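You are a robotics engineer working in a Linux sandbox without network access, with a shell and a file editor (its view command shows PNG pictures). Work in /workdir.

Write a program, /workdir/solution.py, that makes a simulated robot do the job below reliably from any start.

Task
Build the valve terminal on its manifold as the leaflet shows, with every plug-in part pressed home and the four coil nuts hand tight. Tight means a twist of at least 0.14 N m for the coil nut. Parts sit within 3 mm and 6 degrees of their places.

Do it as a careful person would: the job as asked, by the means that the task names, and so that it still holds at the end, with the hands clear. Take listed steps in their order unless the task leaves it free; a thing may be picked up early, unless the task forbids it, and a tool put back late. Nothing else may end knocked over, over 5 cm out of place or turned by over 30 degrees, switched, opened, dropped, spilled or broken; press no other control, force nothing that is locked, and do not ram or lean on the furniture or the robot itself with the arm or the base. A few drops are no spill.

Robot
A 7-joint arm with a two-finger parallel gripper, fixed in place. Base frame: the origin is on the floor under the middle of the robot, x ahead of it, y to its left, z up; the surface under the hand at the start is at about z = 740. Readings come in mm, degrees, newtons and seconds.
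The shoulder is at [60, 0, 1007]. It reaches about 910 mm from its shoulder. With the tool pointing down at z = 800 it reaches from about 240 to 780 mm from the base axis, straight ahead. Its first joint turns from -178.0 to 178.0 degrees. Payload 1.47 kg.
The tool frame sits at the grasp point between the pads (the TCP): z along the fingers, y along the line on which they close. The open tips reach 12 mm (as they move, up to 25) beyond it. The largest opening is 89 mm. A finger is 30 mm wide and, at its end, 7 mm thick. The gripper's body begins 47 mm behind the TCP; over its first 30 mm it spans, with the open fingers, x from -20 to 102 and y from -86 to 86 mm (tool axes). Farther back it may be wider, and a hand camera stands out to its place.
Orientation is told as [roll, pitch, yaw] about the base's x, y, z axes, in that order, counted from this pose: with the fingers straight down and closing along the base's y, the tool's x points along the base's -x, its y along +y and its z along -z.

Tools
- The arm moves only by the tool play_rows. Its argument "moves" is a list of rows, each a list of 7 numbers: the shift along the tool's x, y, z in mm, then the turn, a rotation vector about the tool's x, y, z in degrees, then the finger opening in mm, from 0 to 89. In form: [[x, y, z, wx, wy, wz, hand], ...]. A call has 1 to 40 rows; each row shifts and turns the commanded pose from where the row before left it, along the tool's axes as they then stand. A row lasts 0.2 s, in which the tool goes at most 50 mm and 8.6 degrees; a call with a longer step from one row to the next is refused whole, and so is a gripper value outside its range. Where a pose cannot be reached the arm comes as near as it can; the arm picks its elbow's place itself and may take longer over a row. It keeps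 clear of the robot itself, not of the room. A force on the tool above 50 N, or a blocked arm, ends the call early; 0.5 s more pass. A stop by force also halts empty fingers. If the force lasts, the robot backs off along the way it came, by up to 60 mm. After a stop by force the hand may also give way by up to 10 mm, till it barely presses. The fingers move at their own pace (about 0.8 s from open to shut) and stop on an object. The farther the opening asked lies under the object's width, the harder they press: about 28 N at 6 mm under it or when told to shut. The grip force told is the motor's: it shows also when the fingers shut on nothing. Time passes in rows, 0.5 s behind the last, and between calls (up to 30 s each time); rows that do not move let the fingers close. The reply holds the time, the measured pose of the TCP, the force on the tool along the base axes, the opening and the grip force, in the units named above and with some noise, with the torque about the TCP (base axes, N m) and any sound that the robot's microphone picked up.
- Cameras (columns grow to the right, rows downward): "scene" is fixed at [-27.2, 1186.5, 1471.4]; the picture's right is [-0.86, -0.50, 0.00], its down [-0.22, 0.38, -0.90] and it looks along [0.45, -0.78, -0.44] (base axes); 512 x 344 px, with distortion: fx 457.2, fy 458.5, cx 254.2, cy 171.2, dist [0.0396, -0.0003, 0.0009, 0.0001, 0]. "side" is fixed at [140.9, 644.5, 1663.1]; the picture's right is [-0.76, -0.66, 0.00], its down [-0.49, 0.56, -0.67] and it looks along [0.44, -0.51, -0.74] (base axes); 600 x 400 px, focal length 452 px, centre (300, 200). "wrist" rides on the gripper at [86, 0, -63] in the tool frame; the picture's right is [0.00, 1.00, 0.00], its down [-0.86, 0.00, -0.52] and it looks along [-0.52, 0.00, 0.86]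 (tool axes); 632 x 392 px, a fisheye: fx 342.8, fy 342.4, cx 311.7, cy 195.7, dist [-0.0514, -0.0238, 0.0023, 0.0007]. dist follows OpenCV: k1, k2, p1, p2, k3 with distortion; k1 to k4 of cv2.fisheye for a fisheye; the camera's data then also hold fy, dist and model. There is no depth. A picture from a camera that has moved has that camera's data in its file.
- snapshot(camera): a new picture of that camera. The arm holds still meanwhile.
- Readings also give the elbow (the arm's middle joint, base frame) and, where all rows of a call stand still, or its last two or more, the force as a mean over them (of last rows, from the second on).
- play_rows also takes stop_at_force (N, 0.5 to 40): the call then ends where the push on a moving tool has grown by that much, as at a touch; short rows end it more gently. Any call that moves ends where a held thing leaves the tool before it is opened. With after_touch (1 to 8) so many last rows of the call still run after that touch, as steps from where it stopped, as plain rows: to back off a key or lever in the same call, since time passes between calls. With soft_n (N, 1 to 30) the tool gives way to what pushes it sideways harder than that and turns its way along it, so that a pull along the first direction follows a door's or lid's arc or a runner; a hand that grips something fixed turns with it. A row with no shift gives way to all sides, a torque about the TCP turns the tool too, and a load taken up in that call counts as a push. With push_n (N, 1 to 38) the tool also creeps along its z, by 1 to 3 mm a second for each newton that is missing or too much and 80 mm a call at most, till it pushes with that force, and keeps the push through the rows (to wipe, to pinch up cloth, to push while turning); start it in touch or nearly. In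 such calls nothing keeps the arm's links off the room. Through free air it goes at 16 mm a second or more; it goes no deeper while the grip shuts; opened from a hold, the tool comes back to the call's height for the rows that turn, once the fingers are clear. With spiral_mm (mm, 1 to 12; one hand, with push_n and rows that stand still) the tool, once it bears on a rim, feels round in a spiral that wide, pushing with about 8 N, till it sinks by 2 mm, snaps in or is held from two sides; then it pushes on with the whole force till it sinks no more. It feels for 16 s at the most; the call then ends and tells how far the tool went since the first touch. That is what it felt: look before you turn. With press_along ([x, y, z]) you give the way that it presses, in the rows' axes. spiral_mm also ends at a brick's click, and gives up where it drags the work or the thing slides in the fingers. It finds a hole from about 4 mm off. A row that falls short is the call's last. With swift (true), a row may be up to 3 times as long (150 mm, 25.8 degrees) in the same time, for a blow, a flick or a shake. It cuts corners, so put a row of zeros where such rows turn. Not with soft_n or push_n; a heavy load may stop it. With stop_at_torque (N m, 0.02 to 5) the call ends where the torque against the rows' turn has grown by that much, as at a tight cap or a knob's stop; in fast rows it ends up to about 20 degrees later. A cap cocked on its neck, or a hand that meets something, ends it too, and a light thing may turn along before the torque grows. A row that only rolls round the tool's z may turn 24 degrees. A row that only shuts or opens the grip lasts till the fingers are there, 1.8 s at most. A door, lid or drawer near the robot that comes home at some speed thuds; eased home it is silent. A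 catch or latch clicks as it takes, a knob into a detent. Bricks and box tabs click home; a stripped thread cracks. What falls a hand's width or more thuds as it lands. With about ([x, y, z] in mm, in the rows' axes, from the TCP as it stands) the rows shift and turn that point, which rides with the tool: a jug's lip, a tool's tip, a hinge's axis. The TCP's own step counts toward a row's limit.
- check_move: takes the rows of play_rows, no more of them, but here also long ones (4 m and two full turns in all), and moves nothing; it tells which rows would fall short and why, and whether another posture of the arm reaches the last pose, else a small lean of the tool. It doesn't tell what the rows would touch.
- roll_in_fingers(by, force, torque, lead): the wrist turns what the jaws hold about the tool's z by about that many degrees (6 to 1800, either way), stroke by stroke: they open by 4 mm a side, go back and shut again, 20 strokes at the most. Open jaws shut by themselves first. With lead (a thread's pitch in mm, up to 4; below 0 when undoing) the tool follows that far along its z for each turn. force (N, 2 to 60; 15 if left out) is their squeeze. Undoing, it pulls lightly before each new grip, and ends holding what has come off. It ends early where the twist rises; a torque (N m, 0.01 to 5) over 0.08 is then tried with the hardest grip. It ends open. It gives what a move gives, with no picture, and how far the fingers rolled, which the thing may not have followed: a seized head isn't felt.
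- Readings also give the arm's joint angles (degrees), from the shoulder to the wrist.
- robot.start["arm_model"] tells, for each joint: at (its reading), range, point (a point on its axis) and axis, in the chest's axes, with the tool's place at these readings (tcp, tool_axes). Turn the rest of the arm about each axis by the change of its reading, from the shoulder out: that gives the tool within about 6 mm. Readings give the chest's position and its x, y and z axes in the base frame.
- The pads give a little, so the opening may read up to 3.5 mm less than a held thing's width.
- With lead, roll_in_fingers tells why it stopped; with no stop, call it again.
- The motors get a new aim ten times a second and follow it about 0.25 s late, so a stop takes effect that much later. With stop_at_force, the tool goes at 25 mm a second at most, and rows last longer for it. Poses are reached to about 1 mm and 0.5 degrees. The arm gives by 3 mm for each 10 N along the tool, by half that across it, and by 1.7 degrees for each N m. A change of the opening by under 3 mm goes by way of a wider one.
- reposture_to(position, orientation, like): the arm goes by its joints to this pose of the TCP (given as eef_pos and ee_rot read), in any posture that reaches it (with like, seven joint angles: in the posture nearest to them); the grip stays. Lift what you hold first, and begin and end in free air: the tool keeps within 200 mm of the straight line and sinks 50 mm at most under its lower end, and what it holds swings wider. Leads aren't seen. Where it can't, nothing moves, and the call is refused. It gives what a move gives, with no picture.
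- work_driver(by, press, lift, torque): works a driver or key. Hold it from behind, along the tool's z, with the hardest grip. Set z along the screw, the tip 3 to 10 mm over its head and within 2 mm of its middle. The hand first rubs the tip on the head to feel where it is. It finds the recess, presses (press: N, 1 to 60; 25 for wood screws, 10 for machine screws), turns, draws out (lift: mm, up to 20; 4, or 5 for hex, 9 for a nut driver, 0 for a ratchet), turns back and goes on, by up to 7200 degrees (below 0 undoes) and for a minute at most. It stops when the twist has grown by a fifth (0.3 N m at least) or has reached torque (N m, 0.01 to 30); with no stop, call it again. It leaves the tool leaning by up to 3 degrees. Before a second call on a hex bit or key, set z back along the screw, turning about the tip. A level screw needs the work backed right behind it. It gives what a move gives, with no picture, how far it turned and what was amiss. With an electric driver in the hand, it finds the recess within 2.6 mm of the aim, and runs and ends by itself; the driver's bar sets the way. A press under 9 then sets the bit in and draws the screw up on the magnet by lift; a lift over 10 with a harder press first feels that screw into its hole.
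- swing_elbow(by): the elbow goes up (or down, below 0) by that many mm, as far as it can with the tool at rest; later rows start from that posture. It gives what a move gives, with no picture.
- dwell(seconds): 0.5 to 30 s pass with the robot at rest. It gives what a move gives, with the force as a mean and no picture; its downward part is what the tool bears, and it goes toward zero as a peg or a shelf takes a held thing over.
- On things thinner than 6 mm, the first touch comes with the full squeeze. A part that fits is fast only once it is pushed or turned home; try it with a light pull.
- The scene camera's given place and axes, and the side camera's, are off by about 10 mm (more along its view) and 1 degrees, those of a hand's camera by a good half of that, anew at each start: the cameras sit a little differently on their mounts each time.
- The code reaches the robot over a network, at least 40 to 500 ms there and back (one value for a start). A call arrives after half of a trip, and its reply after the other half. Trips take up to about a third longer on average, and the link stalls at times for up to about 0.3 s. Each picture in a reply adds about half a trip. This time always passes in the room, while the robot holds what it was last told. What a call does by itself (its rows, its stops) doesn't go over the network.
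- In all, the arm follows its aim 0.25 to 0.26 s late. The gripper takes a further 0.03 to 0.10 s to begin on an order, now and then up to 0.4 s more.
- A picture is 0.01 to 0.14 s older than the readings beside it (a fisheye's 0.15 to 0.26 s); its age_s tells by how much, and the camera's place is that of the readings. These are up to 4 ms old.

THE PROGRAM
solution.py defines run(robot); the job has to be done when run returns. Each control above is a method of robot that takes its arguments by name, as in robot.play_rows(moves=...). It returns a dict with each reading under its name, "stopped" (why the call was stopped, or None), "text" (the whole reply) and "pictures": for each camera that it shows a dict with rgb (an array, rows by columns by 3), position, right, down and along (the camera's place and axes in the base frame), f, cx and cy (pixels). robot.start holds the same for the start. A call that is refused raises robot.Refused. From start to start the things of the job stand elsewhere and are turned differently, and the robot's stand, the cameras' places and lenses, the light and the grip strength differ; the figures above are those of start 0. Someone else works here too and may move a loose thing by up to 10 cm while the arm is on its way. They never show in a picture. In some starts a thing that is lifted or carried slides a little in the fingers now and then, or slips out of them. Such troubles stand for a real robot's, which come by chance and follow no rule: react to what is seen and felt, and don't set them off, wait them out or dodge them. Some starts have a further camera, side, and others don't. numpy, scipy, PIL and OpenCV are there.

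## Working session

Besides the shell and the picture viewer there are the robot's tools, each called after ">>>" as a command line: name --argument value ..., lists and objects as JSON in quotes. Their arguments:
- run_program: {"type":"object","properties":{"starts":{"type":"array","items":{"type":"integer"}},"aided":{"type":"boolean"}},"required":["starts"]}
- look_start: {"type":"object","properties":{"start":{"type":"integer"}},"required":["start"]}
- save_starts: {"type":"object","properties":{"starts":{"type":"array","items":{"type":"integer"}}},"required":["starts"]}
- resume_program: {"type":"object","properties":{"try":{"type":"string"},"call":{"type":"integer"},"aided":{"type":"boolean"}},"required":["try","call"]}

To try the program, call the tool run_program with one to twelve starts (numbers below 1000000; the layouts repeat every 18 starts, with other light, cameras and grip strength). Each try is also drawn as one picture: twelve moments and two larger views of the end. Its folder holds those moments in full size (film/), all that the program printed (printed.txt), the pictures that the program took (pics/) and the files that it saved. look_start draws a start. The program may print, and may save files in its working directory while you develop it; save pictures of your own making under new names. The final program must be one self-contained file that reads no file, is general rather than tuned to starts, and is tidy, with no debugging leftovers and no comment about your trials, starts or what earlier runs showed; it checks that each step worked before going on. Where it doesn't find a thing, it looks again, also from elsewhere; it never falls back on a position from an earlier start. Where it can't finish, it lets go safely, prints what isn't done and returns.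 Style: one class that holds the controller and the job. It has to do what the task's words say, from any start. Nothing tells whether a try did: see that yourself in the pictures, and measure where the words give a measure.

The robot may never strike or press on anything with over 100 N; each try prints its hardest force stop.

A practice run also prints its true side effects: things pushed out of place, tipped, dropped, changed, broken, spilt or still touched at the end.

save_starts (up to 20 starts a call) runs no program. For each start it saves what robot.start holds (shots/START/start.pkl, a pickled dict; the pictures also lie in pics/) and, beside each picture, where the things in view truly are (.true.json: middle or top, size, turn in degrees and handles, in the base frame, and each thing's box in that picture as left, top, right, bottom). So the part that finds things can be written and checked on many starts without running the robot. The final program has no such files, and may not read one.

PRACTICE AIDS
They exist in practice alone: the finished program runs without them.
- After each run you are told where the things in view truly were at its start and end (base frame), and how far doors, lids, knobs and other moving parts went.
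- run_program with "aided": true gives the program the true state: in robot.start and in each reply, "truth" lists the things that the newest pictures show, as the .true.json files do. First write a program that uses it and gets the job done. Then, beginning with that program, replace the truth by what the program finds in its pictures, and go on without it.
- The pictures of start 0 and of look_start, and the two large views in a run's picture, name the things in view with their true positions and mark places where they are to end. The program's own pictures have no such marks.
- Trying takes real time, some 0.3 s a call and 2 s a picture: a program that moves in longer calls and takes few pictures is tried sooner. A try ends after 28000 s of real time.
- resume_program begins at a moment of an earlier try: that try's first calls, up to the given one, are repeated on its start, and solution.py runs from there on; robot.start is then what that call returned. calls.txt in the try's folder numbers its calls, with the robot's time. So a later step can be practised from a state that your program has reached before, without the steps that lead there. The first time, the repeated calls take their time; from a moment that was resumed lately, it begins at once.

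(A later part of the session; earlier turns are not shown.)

```bash
cd /workdir; cat core.py
```

```text
"""Builds the valve terminal: bus module and plate, valves, coils, nuts, gauge and silencers.

Lengths are in mm, angles in degrees, poses are 4 x 4 matrices in the base frame.  All things are
found by matching solid models to pictures of the hand camera, which is calibrated on the manifold.
"""
import contextlib
import functools
import itertools
import re
from collections import Counter
from types import SimpleNamespace

import cv2
import numpy as np
from numpy.linalg import inv, norm
from scipy.spatial import ConvexHull
from scipy.spatial.transform import Rotation

cv2.setNumThreads(1)

# ---------------------------------------------------------------- poses

AHEAD, LEFT, UP = np.eye(3)
DOWN = np.diag([-1.0, 1.0, -1.0])  # axes of the tool when it points straight down


def turn(vector):
    return Rotation.from_rotvec(vector, degrees=True).as_matrix()


def turn_of(matrix):
    return Rotation.from_matrix(matrix[..., :3, :3]).as_rotvec(degrees=True)


def pose_of(axes=np.eye(3), place=(0, 0, 0)):
    axes, place = np.asarray(axes), np.asarray(place)
    pose = np.zeros(np.broadcast_shapes(axes.shape[:-2], place.shape[:-1]) + (4, 4))
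    pose[..., :3, :3], pose[..., :3, 3], pose[..., 3, 3] = axes, place, 1
    return pose


def shifted(pose, shift):
    return pose_of(pose[..., :3, :3], pose[..., :3, 3] + shift)


def apply(pose, points):
    """Points (n, 3) under one pose or a stack of poses."""
    return points @ np.swapaxes(pose[..., :3, :3], -1, -2) + pose[..., None, :3, 3]


def unit(vector):
    return vector / (norm(vector, axis=-1, keepdims=True) + 1e-12)


def angle(a, b):
    return np.degrees(np.arccos(np.clip((unit(a) * unit(b)).sum(-1), -1, 1)))


def turn_between(a, b):
    """The shortest turn, as a vector, that takes direction a to direction b."""
    return unit(np.cross(a, b)) * angle(a, b)[..., None]


def grid(*axes):
    return np.stack(np.meshgrid(*axes, indexing="ij"), -1).reshape(-1, len(axes)).astype(float)


# ---------------------------------------------------------------- solid models

PAINTS = ("table", "tray", "grey", "white", "black", "brass", "blue", "green", "yellow", "red", "shade", "shiny")


def block(x0, x1, y0, y1, z0, z1, paint="black"):
    return [(x0, y0), (x1, y0), (x1, y1), (x0, y1)], z0, z1, paint


def rod(x, y, radius, z0, z1, paint="black"):
    sides = 24 if radius > 10 else 14
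    around = np.arange(sides) * 2 * np.pi / sides
    return (x, y) + radius * (1 + 3.3 / sides**2) * np.c_[np.cos(around), np.sin(around)], z0, z1, paint


def scatter(count):
    """Evenly spread points in the unit square."""
    return (0.5 + np.arange(round(count))[:, None] * [0.7548777, 0.5698403]) % 1


SIGHTS = np.array([turn(360 * around * UP) @ (np.sqrt(high * (1 - high)) * 2, 0, 2 * high - 1)
                   for around, high in zip(np.arange(600) * 0.618034, np.linspace(0, 1, 600))])  # all directions


def make_solid(prisms):
    """A union of convex prisms, each given by its bounding planes."""
    planes, firsts, corners = [], [], []
    for outline, z0, z1, _ in prisms:
        low = np.c_[outline, np.full(len(outline), z0)]
        outward = unit(np.cross(np.roll(low, -1, 0) - low, UP))
        firsts.append(len(planes))
        planes += [*np.c_[outward, (outward * low).sum(1)], (0, 0, 1, z1), (0, 0, -1, -z0)]
        corners += [*low, *(low + (z1 - z0) * UP)]
    corners = np.array(corners)
    middle = (corners.min(0) + corners.max(0)) / 2
    return SimpleNamespace(prisms=prisms, planes=np.array(planes), firsts=np.array(firsts), corners=corners, middle=middle,
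                           radius=norm(corners - middle, axis=1).max())


def make_shape(prisms, skin_step=4.0, edge_step=2.5, **more):
    """A solid with sample points on its painted skin and along its edges."""
    shape, skin, edges = SimpleNamespace(**vars(make_solid(prisms)), **more), [], []
    for outline, z0, z1, paint in prisms:
        low = np.c_[outline, np.full(len(outline), z0)]
        sides, rise = np.roll(low, -1, 0) - low, (z1 - z0) * UP
        lengths, outward = norm(sides, axis=1), unit(np.cross(sides, UP))
        for along, high in scatter(lengths.sum() * (z1 - z0) / skin_step**2):
            at = np.interp(along * lengths.sum(), np.r_[0, lengths.cumsum()], np.arange(len(low) + 1))
            i = int(at)
            skin.append((*(low[i] + sides[i] * (at - i) + rise * high), *outward[i], PAINTS.index(paint)))
        size = np.ptp(low, axis=0)[:2]
        spots = low.min(0)[:2] + scatter(size.prod() / skin_step**2) * size
        spots = spots[(spots @ outward[:, :2].T < (outward * low).sum(1)).all(1)]
        skin += [(*spot, z, 0, 0, side, PAINTS.index(paint)) for z, side in ((z0, -1), (z1, 1)) for spot in spots]
        for i, corner in enumerate(low):
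            lines = [(corner + rise, sides[i], outward[i], UP, 0)]
            if z1 - z0 > 0.5:
                lines += [(corner, sides[i], outward[i], -UP, 0), (corner, rise, outward[i - 1], outward[i], len(low) > 4)]
            for start, run, a, b, smooth in lines:
                count = max(1, round(norm(run) / edge_step))
                edges += [(*(start + run * (k + 0.5) / count), *unit(run), *a, *b, smooth) for k in range(count)]
    skin, edges = np.array(skin), np.array(edges)
    skin = skin[~inside(shape, skin[:, :3] + 0.05 * skin[:, 3:6])]
    shape.skin, shape.normals, shape.paints = skin[:, :3], skin[:, 3:6], skin[:, 6].astype(int)
    shape.shows = (SIGHTS @ skin[:, 3:6].T).clip(0) * skin_step**2  # the area that each skin point shows to each sight
    if skin_step < 5:
        shape.shows *= [first_hit(shape, skin[:, :3] + 0.1 * skin[:, 3:6], sight[None]) == np.inf for sight in SIGHTS]
    at, a, b = edges[:, :3], 0.05 * edges[:, 6:9], 0.05 * edges[:, 9:12]
    past_a, past_b, beyond = inside(shape, at + a - b), inside(shape, at + b - a), inside(shape, at + a + b)
    shape.edges = edges[(~past_a & ~past_b) | ((past_a ^ past_b) & beyond)]
    return shape


def inside(shape, points):
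    outside = points @ shape.planes[:, :3].T > shape.planes[:, 3]
    return ~np.logical_or.reduceat(outside, shape.firsts, axis=-1).all(-1)


def first_hit(shape, origins, rays):
    """How many ray lengths ahead each ray first lies within the shape (inf: never)."""
    planes = shape.planes.astype(np.float32)
    slope = np.float32(rays) @ planes[:, :3].T + np.float32(1e-12)
    reach = (planes[:, 3] - np.float32(origins) @ planes[:, :3].T) / slope
    enter = np.maximum.reduceat(np.where(slope < 0, reach, 0), shape.firsts, axis=-1).clip(0)
    leave = np.minimum.reduceat(np.where(slope > 0, reach, np.inf), shape.firsts, axis=-1)
    return np.where(enter < leave, enter, np.inf).min(-1)


def hidden_by(things, points, eye):
    hidden = np.zeros(len(points), bool)
    for thing in things:
        centre = apply(thing.pose, thing.shape.middle)[0] - eye
        near = norm(np.cross(unit(points - eye), centre), axis=1) < thing.shape.radius
        if near.any():
            back = inv(thing.pose)
            own, own_eye = apply(back, points[near]), apply(back, eye)
            hidden[near] |= first_hit(thing.shape, own_eye, own - own_eye) < 0.99
    return hidden


def make_thing(shape, pose, kind=None):
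    return SimpleNamespace(shape=shape, pose=pose, kind=kind)


def middle_of(thing):
    return apply(thing.pose, thing.shape.middle)[0]


def nudged(shape, pose, steps, axes=np.eye(3)):
    """The pose shifted along the axes and turned about them, through the shape's middle."""
    steps = np.asarray(steps, float)
    centre, twist = apply(pose, shape.middle)[0], turn(steps[..., 3:] @ axes.T)
    return pose_of(twist, centre + steps[..., :3] @ axes.T - twist @ centre) @ pose


def part_shape(prisms, grips, rests, entry, skin_step=4.0, is_round=False, topples=False, twins=()):
    """A part to build in.

    grips: closing axis, point, width, and how far the hand may lean from the part's axis to build it in.
    rests: the directions that may point up when it lies.  entry: how far above its place it first touches.
    twins: turns that leave its outline as it is; only its last prism, a light mark, tells them apart.
    """
    return make_shape(prisms, skin_step, grips=grips, rests=unit(np.array(rests, float)), entry=entry, round=is_round, topples=topples,
                      twins=twins)


BOX_RESTS = (UP, LEFT, -LEFT, AHEAD, -AHEAD, -UP)


def valve_shape(colour):
    fittings = [rod(x, 0, r, z0, z1, paint) for x in (-24, -10) for r, z0, z1, paint in ((4.6, 34, 38.5, colour), (5, 38.5, 42, "blue"))]
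    return part_shape([block(-32, 32, -11, 11, 0, 22, colour), block(-32, 0, -11, 11, 22, 34, colour), block(-32.1, -32, -10, 10, 9, 21, "shiny"),
                       rod(15, 0, 4.4, 22, 55, "shiny"), rod(15, 0, 4.4, 55, 55.1, "grey"), *fittings],
                      [(LEFT, (-2, 0, 15), 22, 16), (AHEAD, (0, 0, 12), 64, 16), (AHEAD, (15, 0, 47), 9, -1)], BOX_RESTS[:5], 7)


# Each part's frame has its origin at the foot and, once built in, the manifold's axes.
PARTS = {
    "bus module": part_shape(
        [block(-32, 32, -17, 17, 0, 42, "grey"), block(-29, 29, -15, 15, 42, 42.2, "white"), rod(16, 0, 6, 42.2, 52, "grey"),
         rod(16, 0, 4.5, 52, 52.2), *[rod(-7, y, 2.5, 42.2, 42.4, led) for y, led in ((8, "green"), (0, "yellow"), (-8, "red"))]],
        [(LEFT, (0, 0, 25), 34, 16), (AHEAD, (0, 0, 22), 64, 16)], (*BOX_RESTS[:5], (0.23, 0, -0.97)), 7),
    "blanking plate": part_shape(
        [block(-32, 32, -11, 11, 0, 20), ([(-26.5, 0), (-11, -7.5), (-11, 7.5)], 20, 20.2, "white")],
        [(LEFT, (0, 0, 12), 22, 16), (AHEAD, (0, 0, 11), 64, 16)], BOX_RESTS, 7, 3.2,
        twins=[turn(roll * AHEAD) @ turn(yaw * UP) for roll in (0, 90, 180, 270) for yaw in (0, 180)]),
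    **{colour + " valve": valve_shape(colour) for colour in ("blue", "green", "yellow", "red")},
    "coil": part_shape(
        [block(-14, 14, -12, 12, 0, 26), block(14, 23, -9, 9, 4, 22, "grey"), rod(0, 0, 5.3, -0.2, 26.2),
         block(-11.2, 11.2, -12.2, 12.2, 10.5, 19.5, "grey")],
        [(LEFT, (0, 0, 14), 24, 16), (AHEAD, (4.5, 0, 13), 37, -1)], BOX_RESTS, 33, 3.0, twins=[np.eye(3), turn(180 * AHEAD)]),
    "nut": part_shape([rod(0, 0, 11, 0, 12, "brass"), rod(0, 0, 4, -0.2, 12.2, "brass")],
                      [(LEFT, (0, 0, 6), 22, 10)], (UP, AHEAD, -UP), 7, 2.2, True),
    "gauge": part_shape([rod(0, 0, 5, 0, 11, "brass"), rod(0, 0, 8, 11, 25, "brass"), rod(0, 0, 19.8, 25, 43),
                         rod(0, 0, 18, 43, 43.4, "white")],
                        [(LEFT, (0, 0, 34), 40, 62)], (UP, AHEAD, (0.86, 0, 0.51), -UP), 12, 3.5, True, True),
    "silencer": part_shape([rod(0, 0, 4, 0, 11.5), rod(0, 0, 7.7, 11.5, 18), rod(0, 0, 7.9, 18, 47.5, "white")],
                           [(LEFT, (0, 0, 32), 16, 62)], (UP, AHEAD, -UP), 12, 2.5, True, True),
}

# The manifold's frame: origin on the bench under station 3, x away from the labels, y toward BUS.
DECK = 34
STATIONS = {1: 92, 2: 46, 3: 0, 4: -46, 5: -92}
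PINS = [(21, 141)] + [(16, y) for y in STATIONS.values()]
LABELS = [(141, 17), (-135, 15.9), (-173, 15.9)] + [(y, 9.8) for y in STATIONS.values()]
MANIFOLD = make_shape(
    [block(-36, 36, -196, 161, 6, DECK, "grey"), block(-55.6, 44.6, -198.4, 170.5, 0, 6, "grey"),
     *[rod(side * x, y, 3.4 - side / 2, DECK, DECK + 7, "brass") for x, y in PINS for side in (-1, 1)],
     *[block(-52.8, -39.1, y - half, y + half, 6, 6.2) for y, half in LABELS]], 10, 4)
MANIFOLD_OUTLINE = make_solid([block(-36, 36, -196, 161, 0, DECK), block(-56, 45, -199, 171, 0, 6), block(-8, 8, -215, -196, 0, 29)])
OVER_DECK = make_solid([block(-42, 42, -200, 165, DECK, 200)])
PIN_ROWS = make_solid([block(side * x - 5, side * x + 5, y - 5, y + 5, DECK, DECK + 7) for x, y in PINS for side in (-1, 1)])
CARTONS = make_solid([block(328, 440, -620, 620, 0, 48)])
WALLS = make_solid([block(435, 520, -840, 800, 0, 400), block(-400, 520, -840, -755, 0, 400)])
BEYOND_BENCH = make_solid([block(-9000, 9000, *sides, -1, 0) for sides in ((-9000, -615), (592, 9000))]
                          + [block(*sides, -9000, 9000, -1, 0) for sides in ((-9000, -343), (400, 9000))])
LEAFLET = make_shape([block(0, 297, -210, 210, -2, 0, "white")], 16, 10)
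LEAFLET_OUTLINE = make_solid([block(-4, 305, -218, 218, -8, 3)])


def tray_shape(half, *extra):
    rims = [block(x - 1.5, x + 1.5, -half, half, 4, 12, "tray") for x in (-114, 114)]
    rims += [block(-115.5, 115.5, y - 1.5, y + 1.5, 4, 12, "tray") for y in (1.5 - half, half - 1.5)]
    return make_shape([block(-115.5, 115.5, -half, half, 0, 4, "tray"), *rims, *extra], 10, 8)


# What else stands on the bench, and where the search for it begins.
FURNISHINGS = ((LEAFLET, pose_of(turn(-60 * LEFT), (230, -12, 5.7))), (tray_shape(109), pose_of(place=(50, 315, 0))),
               (tray_shape(121, block(58.5, 95.5, -88, 97, 4, 20, "tray")), pose_of(place=(50, -355, 0))))

# The leaflet's steps in their order: each part and its place on the manifold.
VALVES = {1: "blue valve", 2: "green valve", 4: "yellow valve", 5: "red valve"}
STEPS = [("bus module", (0, 141, DECK)), ("blanking plate", (0, STATIONS[3], DECK)),
         *[(valve, (0, STATIONS[station], DECK)) for station, valve in VALVES.items()],
         *[(kind, (15, STATIONS[station], DECK + height)) for kind, height in (("coil", 22), ("nut", 48)) for station in VALVES],
         ("silencer", (22, -135, DECK - 12)), ("silencer", (-22, -135, DECK - 12)), ("gauge", (0, -176, DECK - 12))]

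# ---------------------------------------------------------------- height maps

MAP_CORNER, MAP_SIZE = np.array([100, -1100]), np.array([1050, 2100])


def make_terrain(things, bench, margins=(0, 1, 3, 5, 8, 20, 45)):
    """The things' heights over the bench on a 1 mm grid, widened by each margin (or narrowed, below 0)."""
    heights, layers = np.zeros(MAP_SIZE, np.uint8), {}
    for thing in things:
        back = inv(thing.pose)
        for prism in (make_solid([prism]) for prism in thing.shape.prisms):
            corners = apply(thing.pose, prism.corners)[:, :2] - MAP_CORNER
            (x0, y0), (x1, y1) = np.clip([corners.min(0), corners.max(0) + 1], 0, MAP_SIZE).astype(int)
            cells = grid(np.arange(x0, x1), np.arange(y0, y1), [0]) + (*MAP_CORNER, bench + 255)
            tops = (255.4 - first_hit(prism, apply(back, cells), -back[None, :3, 2])).clip(0).reshape(x1 - x0, y1 - y0)
            heights[x0:x1, y0:y1] = np.maximum(heights[x0:x1, y0:y1], tops)
    for margin in margins:
        brush = cv2.getStructuringElement(cv2.MORPH_ELLIPSE if 1 < margin < 6 else cv2.MORPH_RECT, (2 * abs(margin) + 1,) * 2)
        layers[margin] = (cv2.erode if margin < 0 else cv2.dilate)(heights, brush)
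    return SimpleNamespace(layers=layers, bench=bench)


def cells_of(points):
    return tuple(np.moveaxis((points[..., :2] - MAP_CORNER + 0.5).clip(0, MAP_SIZE - 1).astype(int), -1, 0))


def height_at(terrain, points, margin=0):
    return terrain.layers[margin][cells_of(points)] + np.float64(terrain.bench)


def gap_under(terrain, points, margin):
    """The least height of each set of points over the terrain."""
    return (points[..., 2] - height_at(terrain, points, margin)).min(-1)


def grounded(terrain, points):
    """The points moved onto the lowest surface close by."""
    return points + (height_at(terrain, points, -3) - points[..., 2])[..., None] * UP


# ---------------------------------------------------------------- the hand

CAMERA = pose_of([[0, -0.856, -0.517], [1, 0, 0], [0, -0.517, 0.856]], (86.06, 0, -63))
FINGER_STEPS = ((0, 19, 7.5), (19, 38, 14), (38, 48, 22), (48, 72, 35))  # from, to (behind the tip), thickness


def tip_depth(opening):
    """How far the finger tips reach beyond the TCP."""
    return np.sqrt(55**2 - (opening / 2 - 8.9) ** 2) - 30.04


def finger_blocks(opening):
    tip, half = tip_depth(opening), opening / 2
    return [block(-15, 15, *sorted((side * half, side * (half + thick))), tip - far, tip - near)
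            for side in (-1, 1) for near, far, thick in FINGER_STEPS]


# ---------------------------------------------------------------- pictures


def project(view, points):
    local = (points - view.pose[:3, 3]) @ view.pose[:3, :3]
    off_axis = np.hypot(local[..., 0], local[..., 1]) + 1e-9
    theta = np.arctan2(off_axis, local[..., 2]).clip(0, 1.3)
    bent = theta * np.polyval(view.lens, theta**2)
    return local[..., :2] * (bent / off_axis)[..., None] * view.focal + view.centre


def slopes(view, points):
    """Pixels moved for each mm along the base axes: (..., 2, 3)."""
    return np.stack([project(view, points + step) - project(view, points - step) for step in np.eye(3) / 2], -1)


def pixels(image, spots):
    """Flat indices of the nearest pixels; what lies outside lands on the picture's border."""
    height, width = image.shape[-2:]
    return (spots[..., 1] + 0.5).clip(0, height - 1).astype(int) * width + (spots[..., 0] + 0.5).clip(0, width - 1).astype(int)


def make_view(picture, tool, opening, mount):
    """A picture taken with the hand at pose `tool`; mount is the camera's true pose in its nominal one."""
    view = SimpleNamespace(rgb=np.asarray(picture["rgb"], np.uint8), told=tool @ CAMERA,
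                           focal=np.array([picture["f"], picture["fy"]]), centre=np.array([picture["cx"], picture["cy"]]),
                           lens=np.r_[picture["dist"][3::-1], 1], tool=tool, opening=opening)
    view.pose = view.told @ mount
    view.free = free_pixels(view)
    return view


def free_pixels(view):
    """The pixels that show the scene rather than the fingers or the lens's rim."""
    height, width = view.rgb.shape[:2]
    free = np.zeros((height, width), np.uint8)
    cv2.circle(free, tuple(view.centre.astype(int).tolist()), 318, 1, -1)
    free[:3] = free[-3:] = free[:, :3] = free[:, -3:] = 0
    for outline, z0, z1, _ in finger_blocks(view.opening):
        (x0, y0), _, (x1, y1), _ = outline
        points = grid(np.linspace(x0 - 1.5, x1 + 1.5, 3), (y0 - 1.5, y1 + 1.5), (z0 - 1.5, z1 + 1.5))
        spots = project(view, apply(view.tool, points))
        cv2.fillConvexPoly(free, cv2.convexHull(spots.round().astype(np.int32)), 0)
    return free.astype(bool)


def in_sight(view, points):
    return view.free.ravel()[pixels(view.free, project(view, points))]


def colour_features(rgb):
    """Brightness and two hues, all logarithmic."""
    logs = np.log(rgb + np.float32(8))
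    return np.stack([logs.mean(-1), logs[..., 0] - logs[..., 1], logs[..., 2] - logs[..., 1]], -1)


# ---------------------------------------------------------------- fitting models to edges


def visible_edges(shape, pose, view, others):
    """Points on the edges that the view shows, in the base frame, and the edges' directions."""
    eye = apply(inv(pose), view.pose[:3, 3])[0]
    at, run, a, b, smooth = np.split(shape.edges, [3, 6, 9, 12], 1)
    sees_a, sees_b = ((eye - at) * a).sum(1) > 0, ((eye - at) * b).sum(1) > 0
    keep = np.where(smooth[:, 0] > 0, sees_a ^ sees_b, sees_a | sees_b) & in_sight(view, apply(pose, at))
    lifted = (at + 0.08 * (a * sees_a[:, None] + b * sees_b[:, None]))[keep]
    keep[keep] = first_hit(shape, lifted, eye - lifted) > 1
    keep[keep] = ~hidden_by(others, apply(pose, at[keep]), view.pose[:3, 3])
    return apply(pose, at[keep]), run[keep] @ pose[:3, :3].T


def nearest_steps(view, spots, across, reach):
    """Offset and strength of the likeliest colour step on a line through each spot."""
    offsets = np.arange(-reach - 1.5, reach + 1.6, 0.5)
    lines = spots[:, None] + offsets[:, None] * across[:, None]
    profile = sum(cv2.remap(view.rgb, np.float32(lines + side * across[:, None, ::-1] * (1, -1)), None, cv2.INTER_LINEAR).astype(np.float32)
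                  for side in (-1, 0, 1))
    profile = np.log(profile / 3 + 25)
    profile = (profile[:, 2:] + profile[:, 1:-1] + profile[:, :-2]) / 3
    step, offsets = norm(profile[:, 2:] - profile[:, :-2], axis=2) / np.sqrt(3), offsets[3:-3]
    before, here, after = step[:, :-2], step[:, 1:-1], step[:, 2:]
    peaks = here * ((here >= before) & (here >= after))
    best = np.arange(len(spots)), np.argmax(np.sqrt(peaks) * np.exp(-0.5 * (offsets / reach) ** 2), 1)
    fine = ((before - after) / np.minimum(before - 2 * here + after, -1e-6))[best].clip(-1, 1)
    return offsets[best[1]] + fine / 4, peaks[best]


def seek_edges(shape, pose, view, steps, axes, others=()):
    """How well the picture's edges support the shape's, for each step away from the pose."""
    at, run = visible_edges(shape, pose, view, others)
    if len(at) < 8:
        return np.zeros(len(steps))
    at, run = at[::len(at) // 160 + 1], run[::len(at) // 160 + 1]
    along = np.einsum("nij,nj->ni", slopes(view, at), run)
    bins = np.round(np.arctan2(along[:, 0], -along[:, 1]) * 8 / np.pi).astype(int) % 8
    logs = cv2.GaussianBlur(np.log(view.rgb + np.float32(25)), (0, 0), 1.2)
    dx, dy = cv2.Sobel(logs, -1, 1, 0), cv2.Sobel(logs, -1, 0, 1)
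    rises = np.array([norm(dx * np.float32(np.cos(a)) + dy * np.float32(np.sin(a)), axis=2) for a in np.arange(8) * np.pi / 8])
    support = (rises - np.roll(rises, 4, 0)).clip(0) * view.free
    blur = 0.5 * view.focal[0] / norm(at.mean(0) - view.pose[:3, 3])
    support = np.array([cv2.GaussianBlur(layer / (layer + 0.3), (0, 0), blur).ravel() for layer in support])
    moves = nudged(shape, pose, steps, axes) @ inv(pose)
    return np.concatenate([support[bins, pixels(view.free, project(view, apply(moves[i:i + 500], at)))].mean(1)
                           for i in range(0, len(steps), 500)])


def fit_edges(shape, pose, views, slack, reaches=(4, 3, 2, 2), others=(), axes=np.eye(3), mount=None):
    """Moves a pose till the shape's edges lie on the pictures' edges.

    slack: how far the shape may shift along and turn about the given axes.  With a mount, the
    camera's mount is fitted as well.  Gives the pose, the share of edges that were met, and the mount.
    """
    stiffness = np.r_[slack, [1e-4] * 6 if mount is None else [15, 15, 15, 2, 2, 2]] ** -2.0
    total, met = np.zeros(12), 0.0
    for reach in reaches:
        centre, rows = apply(pose, shape.middle)[0], []
        for view in views:
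            at, run = visible_edges(shape, pose, view, others)
            if len(at):
                slope = slopes(view, at)
                across = unit(np.einsum("nij,nj->ni", slope, run)[:, ::-1] * (1, -1))
                offset, strength = nearest_steps(view, project(view, at), across, reach)
                pull, eye_axes = np.einsum("ni,nij->nj", across, slope), view.pose[:3, :3]
                rows.append(np.c_[pull @ axes, np.radians(np.cross(at - centre, pull)) @ axes, -pull @ eye_axes,
                                  -np.radians(np.cross(at - view.pose[:3, 3], pull)) @ eye_axes,
                                  offset, ((strength - 0.015) / 0.1).clip(0, 1)])
        if not rows:
            break
        rows, change = np.vstack(rows), np.zeros(12)
        effect, offset, trust = rows[:, :12], rows[:, 12], rows[:, 13]
        for scale in (1, 0.5, 0.3, 0.25, 0.25):
            weighted = effect.T * trust / (1 + ((offset - effect @ change) / (scale * reach)) ** 2)
            change = np.linalg.solve(weighted @ effect + np.diag(stiffness), weighted @ offset - stiffness * total)
        total += change
        met = np.mean((abs(offset - effect @ change) < 1) & (trust > 0.15))
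        pose = nudged(shape, pose, change[:6], axes)
        if mount is not None:
            mount = mount @ pose_of(turn(change[9:]), change[6:9])
            for view in views:
                view.pose = view.told @ mount
    return pose, met, mount


def find_manifold(view, bench):
    """Rough pose of the manifold and how sure it is, by its grey body, dark labels and brass pins."""
    light, redness, blueness = np.moveaxis(colour_features(view.rgb), -1, 0)
    dark = (cv2.GaussianBlur(light, (0, 0), 8) - light).clip(-0.3, 0.3)
    brassy = cv2.morphologyEx(redness - blueness, cv2.MORPH_TOPHAT, np.ones((15, 15))).clip(0, 0.5)
    x, y = np.meshgrid(np.arange(-70, 60, 2), np.arange(-210, 180, 2), indexing="ij")
    body = (abs(x) < 36) & (y > -196) & (y < 161) | (x < 0) & (x > -62) & (y > -198) & (y < 170)
    labels = sum((abs(x + 46) < 7) & (abs(y - at) < half) for at, half in LABELS)[:16]
    pins = sum(np.exp(-((abs(x) - px) ** 2 + (y - py) ** 2) / 32) for px, py in PINS)
    cues = (redness.clip(-0.05, 0.2), DECK, -1.0 * body), (dark, 6, labels), (brassy, DECK + 4, pins)
    area = grid(np.arange(-250, 250, 2), np.arange(-550, 550, 2), [0]).reshape(250, 550, 3)
    grain = np.random.default_rng(0).normal(0, 0.01, area.shape[:2])
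    best = -1, None
    for yaw in range(-24, 25, 2):
        floor, match = area @ turn(yaw * UP).T + (580, 0, bench), 0
        for image, height, template in cues:
            flat = cv2.remap(image, np.float32(project(view, floor + height * UP)), None, cv2.INTER_LINEAR,
                             borderValue=float(np.median(image)))
            match = match + cv2.matchTemplate(np.float32(flat + grain), np.float32(template), cv2.TM_CCOEFF_NORMED)[:251 - len(x)]
        i, j = np.unravel_index(match.argmax(), match.shape)
        if match[i, j] > best[0]:
            best = match[i, j], pose_of(turn(yaw * UP), floor[i + 35, j + 105])
    return best
```

```bash
cd /workdir; cat find.py
```

```text
# ---------------------------------------------------------------- colours

BENCH_RGB, TRAY_RGB = (120, 100, 78), (187, 182, 152.6)  # pictures are balanced to show these colours
# paint, weight, then mean and spread of brightness, and mean, trend with brightness and spread of both hues
COLOURS = (
    ("table", 4.0, 4.70, 0.16, 0.161, -0.06, 0.016, -0.216, 0.10, 0.024),
    ("table", 1.0, 4.30, 0.25, 0.190, -0.06, 0.022, -0.265, 0.10, 0.035),
    ("tray", 2.0, 5.20, 0.13, 0.027, -0.01, 0.009, -0.170, 0.06, 0.014),
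    ("shade", 0.6, 4.80, 0.30, 0.045, -0.05, 0.016, -0.225, 0.13, 0.028),
    ("grey", 1.0, 4.40, 0.30, 0.004, -0.07, 0.022, -0.100, 0.09, 0.030),
    ("white", 0.7, 5.00, 0.28, 0.022, -0.05, 0.016, -0.120, 0.09, 0.020),
    ("white", 0.4, 5.38, 0.18, -0.018, 0.00, 0.016, -0.055, 0.02, 0.024),
    ("black", 1.0, 3.30, 0.36, 0.055, -0.03, 0.050, -0.125, 0.02, 0.070),
    ("black", 0.6, 3.98, 0.17, -0.012, 0.00, 0.020, -0.026, 0.01, 0.024),
    ("brass", 0.5, 4.00, 0.30, 0.220, -0.16, 0.030, -0.630, 0.25, 0.090),
    ("brass", 0.5, 4.80, 0.32, 0.116, -0.03, 0.020, -0.500, 0.07, 0.055),
    ("brass", 0.1, 5.40, 0.20, 0.060, -0.20, 0.040, -0.330, 0.30, 0.080),
    ("blue", 1.0, 4.17, 0.45, -0.360, -0.10, 0.115, 0.380, 0.10, 0.095),
    ("green", 1.0, 4.05, 0.45, -0.520, -0.03, 0.150, -0.420, 0.19, 0.065),
    ("yellow", 1.0, 4.30, 0.40, 0.235, -0.10, 0.030, -0.940, 0.35, 0.115),
    ("red", 1.0, 4.00, 0.45, 0.830, -0.17, 0.160, -0.190, 0.18, 0.065),
)
ALIKE = (("grey", "white", 45), ("grey", "black", 45), ("brass", "yellow", 45), ("white", "shade", 60), ("tray", "shade", 100))


def paint_shares(rgb):
    """For each paint and pixel, how likely the pixel shows that paint."""
    light, redness, blueness = np.moveaxis(colour_features(rgb), -1, 0)
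    shares = np.zeros((len(PAINTS), *light.shape), np.float32)
    for paint, weight, mean, spread, red, red_trend, red_spread, blue, blue_trend, blue_spread in COLOURS:
        step = light - mean
        off = (step / spread) ** 2 + ((redness - red - red_trend * step) / red_spread) ** 2
        off += ((blueness - blue - blue_trend * step) / blue_spread) ** 2
        shares[PAINTS.index(paint)] += weight / (spread * red_spread * blue_spread) / (1 + off / 5) ** 4
    return shares / shares.sum(0)


def colour_balance(views, points, standard):
    """Gains for red, green and blue that give most of the points a standard colour."""
    seen = [cv2.blur(np.float32(view.rgb), (5, 5)).reshape(-1, 3)[pixels(view.free, project(view, points))]
            [in_sight(view, points) & (norm(points - view.pose[:3, 3], axis=1) < 450)] for view in views]
    logs = np.log(np.vstack(seen) + 1)
    light = logs.mean(1, keepdims=True)
    return np.float32(standard / (np.exp(np.median(logs - light, 0) + np.median(light)) - 1))


def rate_paints(view, balance):
    """Rates each pixel for each paint, from -40 (another paint) to 60 (this one); 0 tells nothing."""
    shares = paint_shares(cv2.GaussianBlur(view.rgb * balance, (3, 3), 0.6))
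    rates = 100 * shares - 40
    for *pair, likeness in ALIKE:
        for own, other in itertools.permutations(map(PAINTS.index, pair)):
            rates[own] += likeness * shares[other]
    rates[:, view.rgb.max(-1) >= 250] = -40 * (np.array(PAINTS) == "black")[:, None]
    rates[PAINTS.index("shiny")] = 0
    view.rates = (rates * view.free).astype(np.int8)


def mask_paints(view, clutter):
    """clutter: (thing, paints) pairs; where the thing shows, these paints are no sign of a loose part."""
    rays = rays_of(view, grid(np.arange(1, view.free.shape[0], 3), np.arange(1, view.free.shape[1], 3))[:, ::-1])
    for thing, paints in clutter:
        back = inv(thing.pose)
        shown = first_hit(thing.shape, apply(back, view.pose[:3, 3]), rays @ back[:3, :3].T) < np.inf
        shown = cv2.resize(np.uint8(shown).reshape((view.free.shape[0] + 1) // 3, -1), view.free.shape[::-1])
        shown = cv2.dilate(shown, np.ones((5, 5))) > 0
        for paint in map(PAINTS.index, paints):
            view.rates[paint][shown] = view.rates[paint][shown].clip(None, 0)


def rays_of(view, spots):
    flat = (spots - view.centre) / view.focal
    angles = np.linspace(0, 1.3, 80)
    theta = np.interp(norm(flat, axis=1), angles * np.polyval(view.lens, angles**2), angles)
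    return np.c_[unit(flat) * np.sin(theta)[:, None], np.cos(theta)] @ view.pose[:3, :3].T


def skin_rates(shape, poses, view, every=1):
    """For each pose and skin point: the rate of its paint at its pixel, and the area that it shows."""
    sight = np.einsum("mji,mj->mi", poses[:, :3, :3], view.pose[:3, 3] - poses[:, :3, 3]) - shape.middle
    spots = pixels(view.free, project(view, apply(poses, shape.skin[::every])))
    return view.rates.reshape(len(PAINTS), -1)[shape.paints[::every], spots], shape.shows[(sight @ SIGHTS.T).argmax(1), ::every]


def paint_score(shape, poses, views, every=1):
    """How much of the shape's skin, less what speaks against it, the pictures show at each pose."""
    return sum(np.multiply(*skin_rates(shape, poses, view, every)).sum(1) for view in views) * every / 100 / len(views)


def agreement(thing, views, others=()):
    """The mean rate of a thing's skin and the share of it in sight; what other things explain is left out."""
    total = shown = whole = 1e-9
    for view in views:
        (rates,), (areas,) = skin_rates(thing.shape, thing.pose[None], view)
        eye = view.pose[:3, 3]
        rates = rates * ~hidden_by(others, eye + 2 * (apply(thing.pose, thing.shape.skin) - eye), eye)
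        total, shown, whole = total + areas @ rates, shown + areas @ (rates != 0), whole + areas.sum()
    return total / shown, shown / whole


def climb(shape, pose, views, spread, rounds=8, axes=np.eye(3), every=1):
    """Improves a pose's paint score by trying ever smaller shifts along and turns about the given axes."""
    steps = np.random.default_rng(0).normal(size=(rounds, 18, 6)) * spread
    for shrink, half in zip(np.geomspace(1, 0.2, rounds), steps):
        tries = np.r_[half, -half] * shrink
        order = np.argsort(-paint_score(shape, nudged(shape, pose, tries, axes), views, every))
        pose = nudged(shape, pose, np.array([0.4, 0.27, 0.18, 0.1, 0.05]) @ tries[order[:5]], axes)
    return pose


# ---------------------------------------------------------------- finding things


def find_furnishing(shape, pose, views):
    """The pose of a tray or the leaflet within some 10 cm of the given one, and the share of its edges met."""
    poses = nudged(shape, pose, grid(np.arange(-100, 101, 25), np.arange(-100, 101, 25), [0], [0], [0], (-16, 0, 16)))
    pose = climb(shape, poses[paint_score(shape, poses, views, 6).argmax()], views, (20, 20, 0, 0, 0, 7), 12, every=3)
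    fits = [fit_edges(shape, shifted(pose, aside * LEFT), views, (10, 10, 0.01, 0.01, 0.01, 3), (6, 4, 3, 2)) for aside in (-10, 0, 10)]
    return max(fits, key=lambda fit: fit[1])[:2]


def resting(shape, axes, place):
    """The pose with these axes whose middle is over the place and whose lowest point is at its height."""
    lowest = (axes[..., 2, :] @ shape.corners.T).min(-1)
    return pose_of(axes, place - (axes @ shape.middle) * (1, 1, 0) - lowest[..., None] * UP)


def lying_axes(shape):
    """The ways in which a part can lie on a level surface."""
    ways = []
    for up in shape.rests:
        yaws = np.arange(0, 1 if shape.round and abs(up[2]) > 0.99 else 360, 20)
        ways += list(turn(yaws[:, None] * UP) @ turn(turn_between(up + 1e-6 * LEFT, UP)))
    return np.array(ways)


def facing_views(views, point, blinds):
    """The nearest views that show the point."""
    around = point + grid((-12, 12), (-12, 12), [0])
    views = [view for view in views if in_sight(view, around).all() and not hidden_by(blinds, point[None], view.pose[:3, 3])[0]]
    return sorted(views, key=lambda view: norm(view.pose[:3, 3] - point))[:8]


def alike(shape, a, b):
    return angle(a[:, 2], b[:, 2]) < 50 and (shape.round or angle(a[:, 0], b[:, 0]) < 50)


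def overlap(a, b, share=0.1):
    core = a.shape.middle + 0.7 * (a.shape.skin[::5] - a.shape.middle)
    return inside(b.shape, apply(inv(b.pose) @ a.pose, core)).mean() > share


def guesses_at(kind, place, views):
    """A few different ways in which a part of this kind may lie at the place, scored by its paints."""
    shape, ways = PARTS[kind], lying_axes(PARTS[kind])
    poses = resting(shape, ways[:, None], place + grid((-1, 0, 1), (-1, 0, 1), [0]) * shape.radius / 5)
    scores = paint_score(shape, poses.reshape(-1, 4, 4), views[:4], 5).reshape(len(ways), -1)
    best = scores.max(1)
    upright = np.where(ways[:, 2, 2] > 0.99, best, -np.inf).argmax()
    picks, guesses = [upright] if shape.round else [upright, (upright + 9) % 18], []  # a box also turned end for end
    for way in np.argsort(-best):
        if len(picks) < 5 and best[way] > 0.6 * best.max() and not any(alike(shape, ways[way], ways[pick]) for pick in picks):
            picks.append(way)
    for way in picks if best.max() > 0 else ():
        guess = make_thing(shape, climb(shape, poses[way, scores[way].argmax()], views, (4, 4, 0, 0, 0, 7), 7, every=3), kind)
        guess.views, guess.met = views, None
        guess.score = paint_score(shape, guess.pose[None], views)[0] * (1.15 if guess.pose[2, 2] > 0.99 else 1)
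        guesses.append(guess)
    return guesses


def settled(shape, pose, views, floor, others):
    """A guessed pose fitted to the edges: lying level or, where the floor has a step, leaning."""
    level = resting(shape, pose[:3, :3], grounded(floor, apply(pose, shape.middle)[0]))
    level = climb(shape, level, views, (1.5, 1.5, 0, 0, 0, 4), 5, every=2)
    level, met, _ = fit_edges(shape, level, views, (4, 4, 0.01, 0.01, 0.01, 8), (3, 2, 2), others)
    if np.ptp(height_at(floor, apply(level, shape.middle + 1.3 * (shape.corners - shape.middle)))) < 2:
        return level, met
    leaning = climb(shape, level, views, (2, 2, 2, 7, 7, 4), 8, every=2)
    leaning, met_leaning, _ = fit_edges(shape, leaning, views, (4, 4, 4, 12, 12, 12), (3, 3, 2, 2), others)
    differs = 4 < angle(leaning[:3, :3] @ level[2, :3], UP) < 35 or leaning[2, 3] - level[2, 3] > 2
    return (leaning, met_leaning) if differs and met_leaning > met + 0.05 else (level, met)


def marked_pose(part, views, others):
    """Of the poses in which a part has the same outline, the one whose light mark the views show best."""
    shape, mark = part.shape, make_shape(part.shape.prisms[-1:], 1.2, 10)
    outer = ~inside(make_solid(shape.prisms[:-1]), mark.skin + 0.1 * mark.normals)
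    poses = [part.pose @ pose_of(twin, shape.middle - twin @ shape.middle) for twin in shape.twins]
    scores = 12.0 * (np.array(poses)[:, 2, 2] > 0.9)
    for view in views:
        eye, light = view.pose[:3, 3], colour_features(view.rgb)[..., 0].ravel()
        usual = np.median(light[pixels(view.free, project(view, apply(part.pose, shape.skin)))])
        for i, pose in enumerate(poses):
            points = apply(pose, mark.skin[outer])
            facing = (unit(eye - points) * (mark.normals[outer] @ pose[:3, :3].T)).sum(1).clip(0)
            seen = facing * in_sight(view, points) * ~hidden_by(others, points, eye)
            scores[i] += seen @ (light[pixels(view.free, project(view, points))] - usual - 0.5)
    marked_pose.scores = scores
    return poses[scores.argmax()]


def height_over(thing, view, others):
    """How high over its pose the view shows a thing; inf if it does not show it."""
    shape = thing.shape
    steps = grid([0], [0], np.arange(-2, 14, 0.5), [0], [0], [0] if shape.round else np.arange(-6, 7, 1.5))
    start = nudged(shape, thing.pose, steps[seek_edges(shape, thing.pose, view, steps, np.eye(3), others).argmax()])
    pose, met, _ = fit_edges(shape, start, [view], (0.1, 0.1, 1, 0.1, 0.1, 2), (3, 3), others)
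    points = apply(pose, shape.skin)
    (rates,), (areas,) = skin_rates(shape, pose[None], view)
    seen = areas * in_sight(view, points) * ~hidden_by(others, points, view.pose[:3, 3])
    rate = seen @ rates / (seen.sum() + 1e-9)
    height_over.info = met, rate, seen.sum() / areas.sum(), pose[2, 3] - thing.pose[2, 3], turn_of(pose @ inv(thing.pose))[2]
    return pose[2, 3] - thing.pose[2, 3] if met + rate / 200 > 0.48 and seen.sum() > 0.3 * areas.sum() else np.inf


def likely_places(shape, count, views, places, sights):
    """The places on the grid over which most views show the shape's main paints."""
    own, signs = np.flatnonzero(np.bincount(shape.paints)[:PAINTS.index("shade")] > 0.1 * len(shape.paints)), []
    rates = [view.rates[own].max(0).ravel() for view in views]
    for height, spots in sights.items():
        if height < shape.corners[:, 2].max():
            seen = sum(np.float32(view.free.ravel()[at]) for view, at in zip(views, spots))
            sign = (sum(np.float32(rate[at]) for rate, at in zip(rates, spots)) - 10) / seen.clip(3) - 40 * (seen < 2)
            signs.append(cv2.GaussianBlur(np.float32(sign), (0, 0), shape.radius / 16))
    signs = (np.max(signs, 0) + np.mean(signs, 0)) / 2
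    peaks = (signs == cv2.dilate(signs, np.ones((7, 7)))) & (signs > -15)
    return places[peaks][np.argsort(-signs[peaks])[:count + 20]]


def find_parts(views, wanted, places, floor, blinds, known, least):
    """The wanted parts (a Counter of kinds) that lie on a grid of places, among fixed blinds and known loose parts."""
    places, guesses, found = grounded(floor, places), [], []
    sights = {height: [np.int32(pixels(view.free, project(view, places + height * UP)) * (norm(places - view.pose[:3, 3], axis=-1) < 540))
                       for view in views] for height in (8, 20, 34)}
    for kind, count in wanted.items():
        for place in likely_places(PARTS[kind], count, views, places, sights):
            facing = facing_views(views, place + 14 * UP, blinds)
            guesses += guesses_at(kind, place, facing) if len(facing) > 1 else []
    guesses.sort(key=lambda guess: -guess.score)
    for guess in guesses:
        if any(overlap(guess, thing) for thing in known + found) or any(overlap(guess, thing, 0.6) for thing in blinds):
            continue
        rate, share = agreement(guess, guess.views, known + found)
        rivals = [rival for rival in guesses if rival.met is None and rival.score > 0.75 * guess.score and overlap(rival, guess)][:5]
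        if rate < 12 or share < 0.15 or not rivals:
            continue
        for rival in rivals:
            rival.pose, rival.met = settled(rival.shape, rival.pose, guess.views, floor, blinds + known + found)
            rival.worth = paint_score(rival.shape, rival.pose[None], guess.views)[0] * rival.met * (1.3 if rival.pose[2, 2] > 0.9 else 1)
            rival.worth *= not any(overlap(rival, thing, 0.2) for thing in blinds)
        best = max(rivals, key=lambda rival: rival.worth)
        rate, share = agreement(best, best.views, known + found)
        if best.met + rate / 200 > least and rate > 12 and share > 0.15 and best.worth > 0:
            find_parts.info[tuple(best.pose[:3, 3].round())] = round(float(best.met), 2), round(rate), round(float(share), 2)
            best.worth *= share
            best.pose = marked_pose(best, best.views, blinds + known + found) if best.shape.twins else best.pose
            found.append(best)
    found.sort(key=lambda part: -part.worth)
    return [make_thing(part.shape, part.pose, kind) for kind, count in wanted.items()
            for part in [part for part in found if part.kind == kind][:count]]
find_parts.info = {}
```

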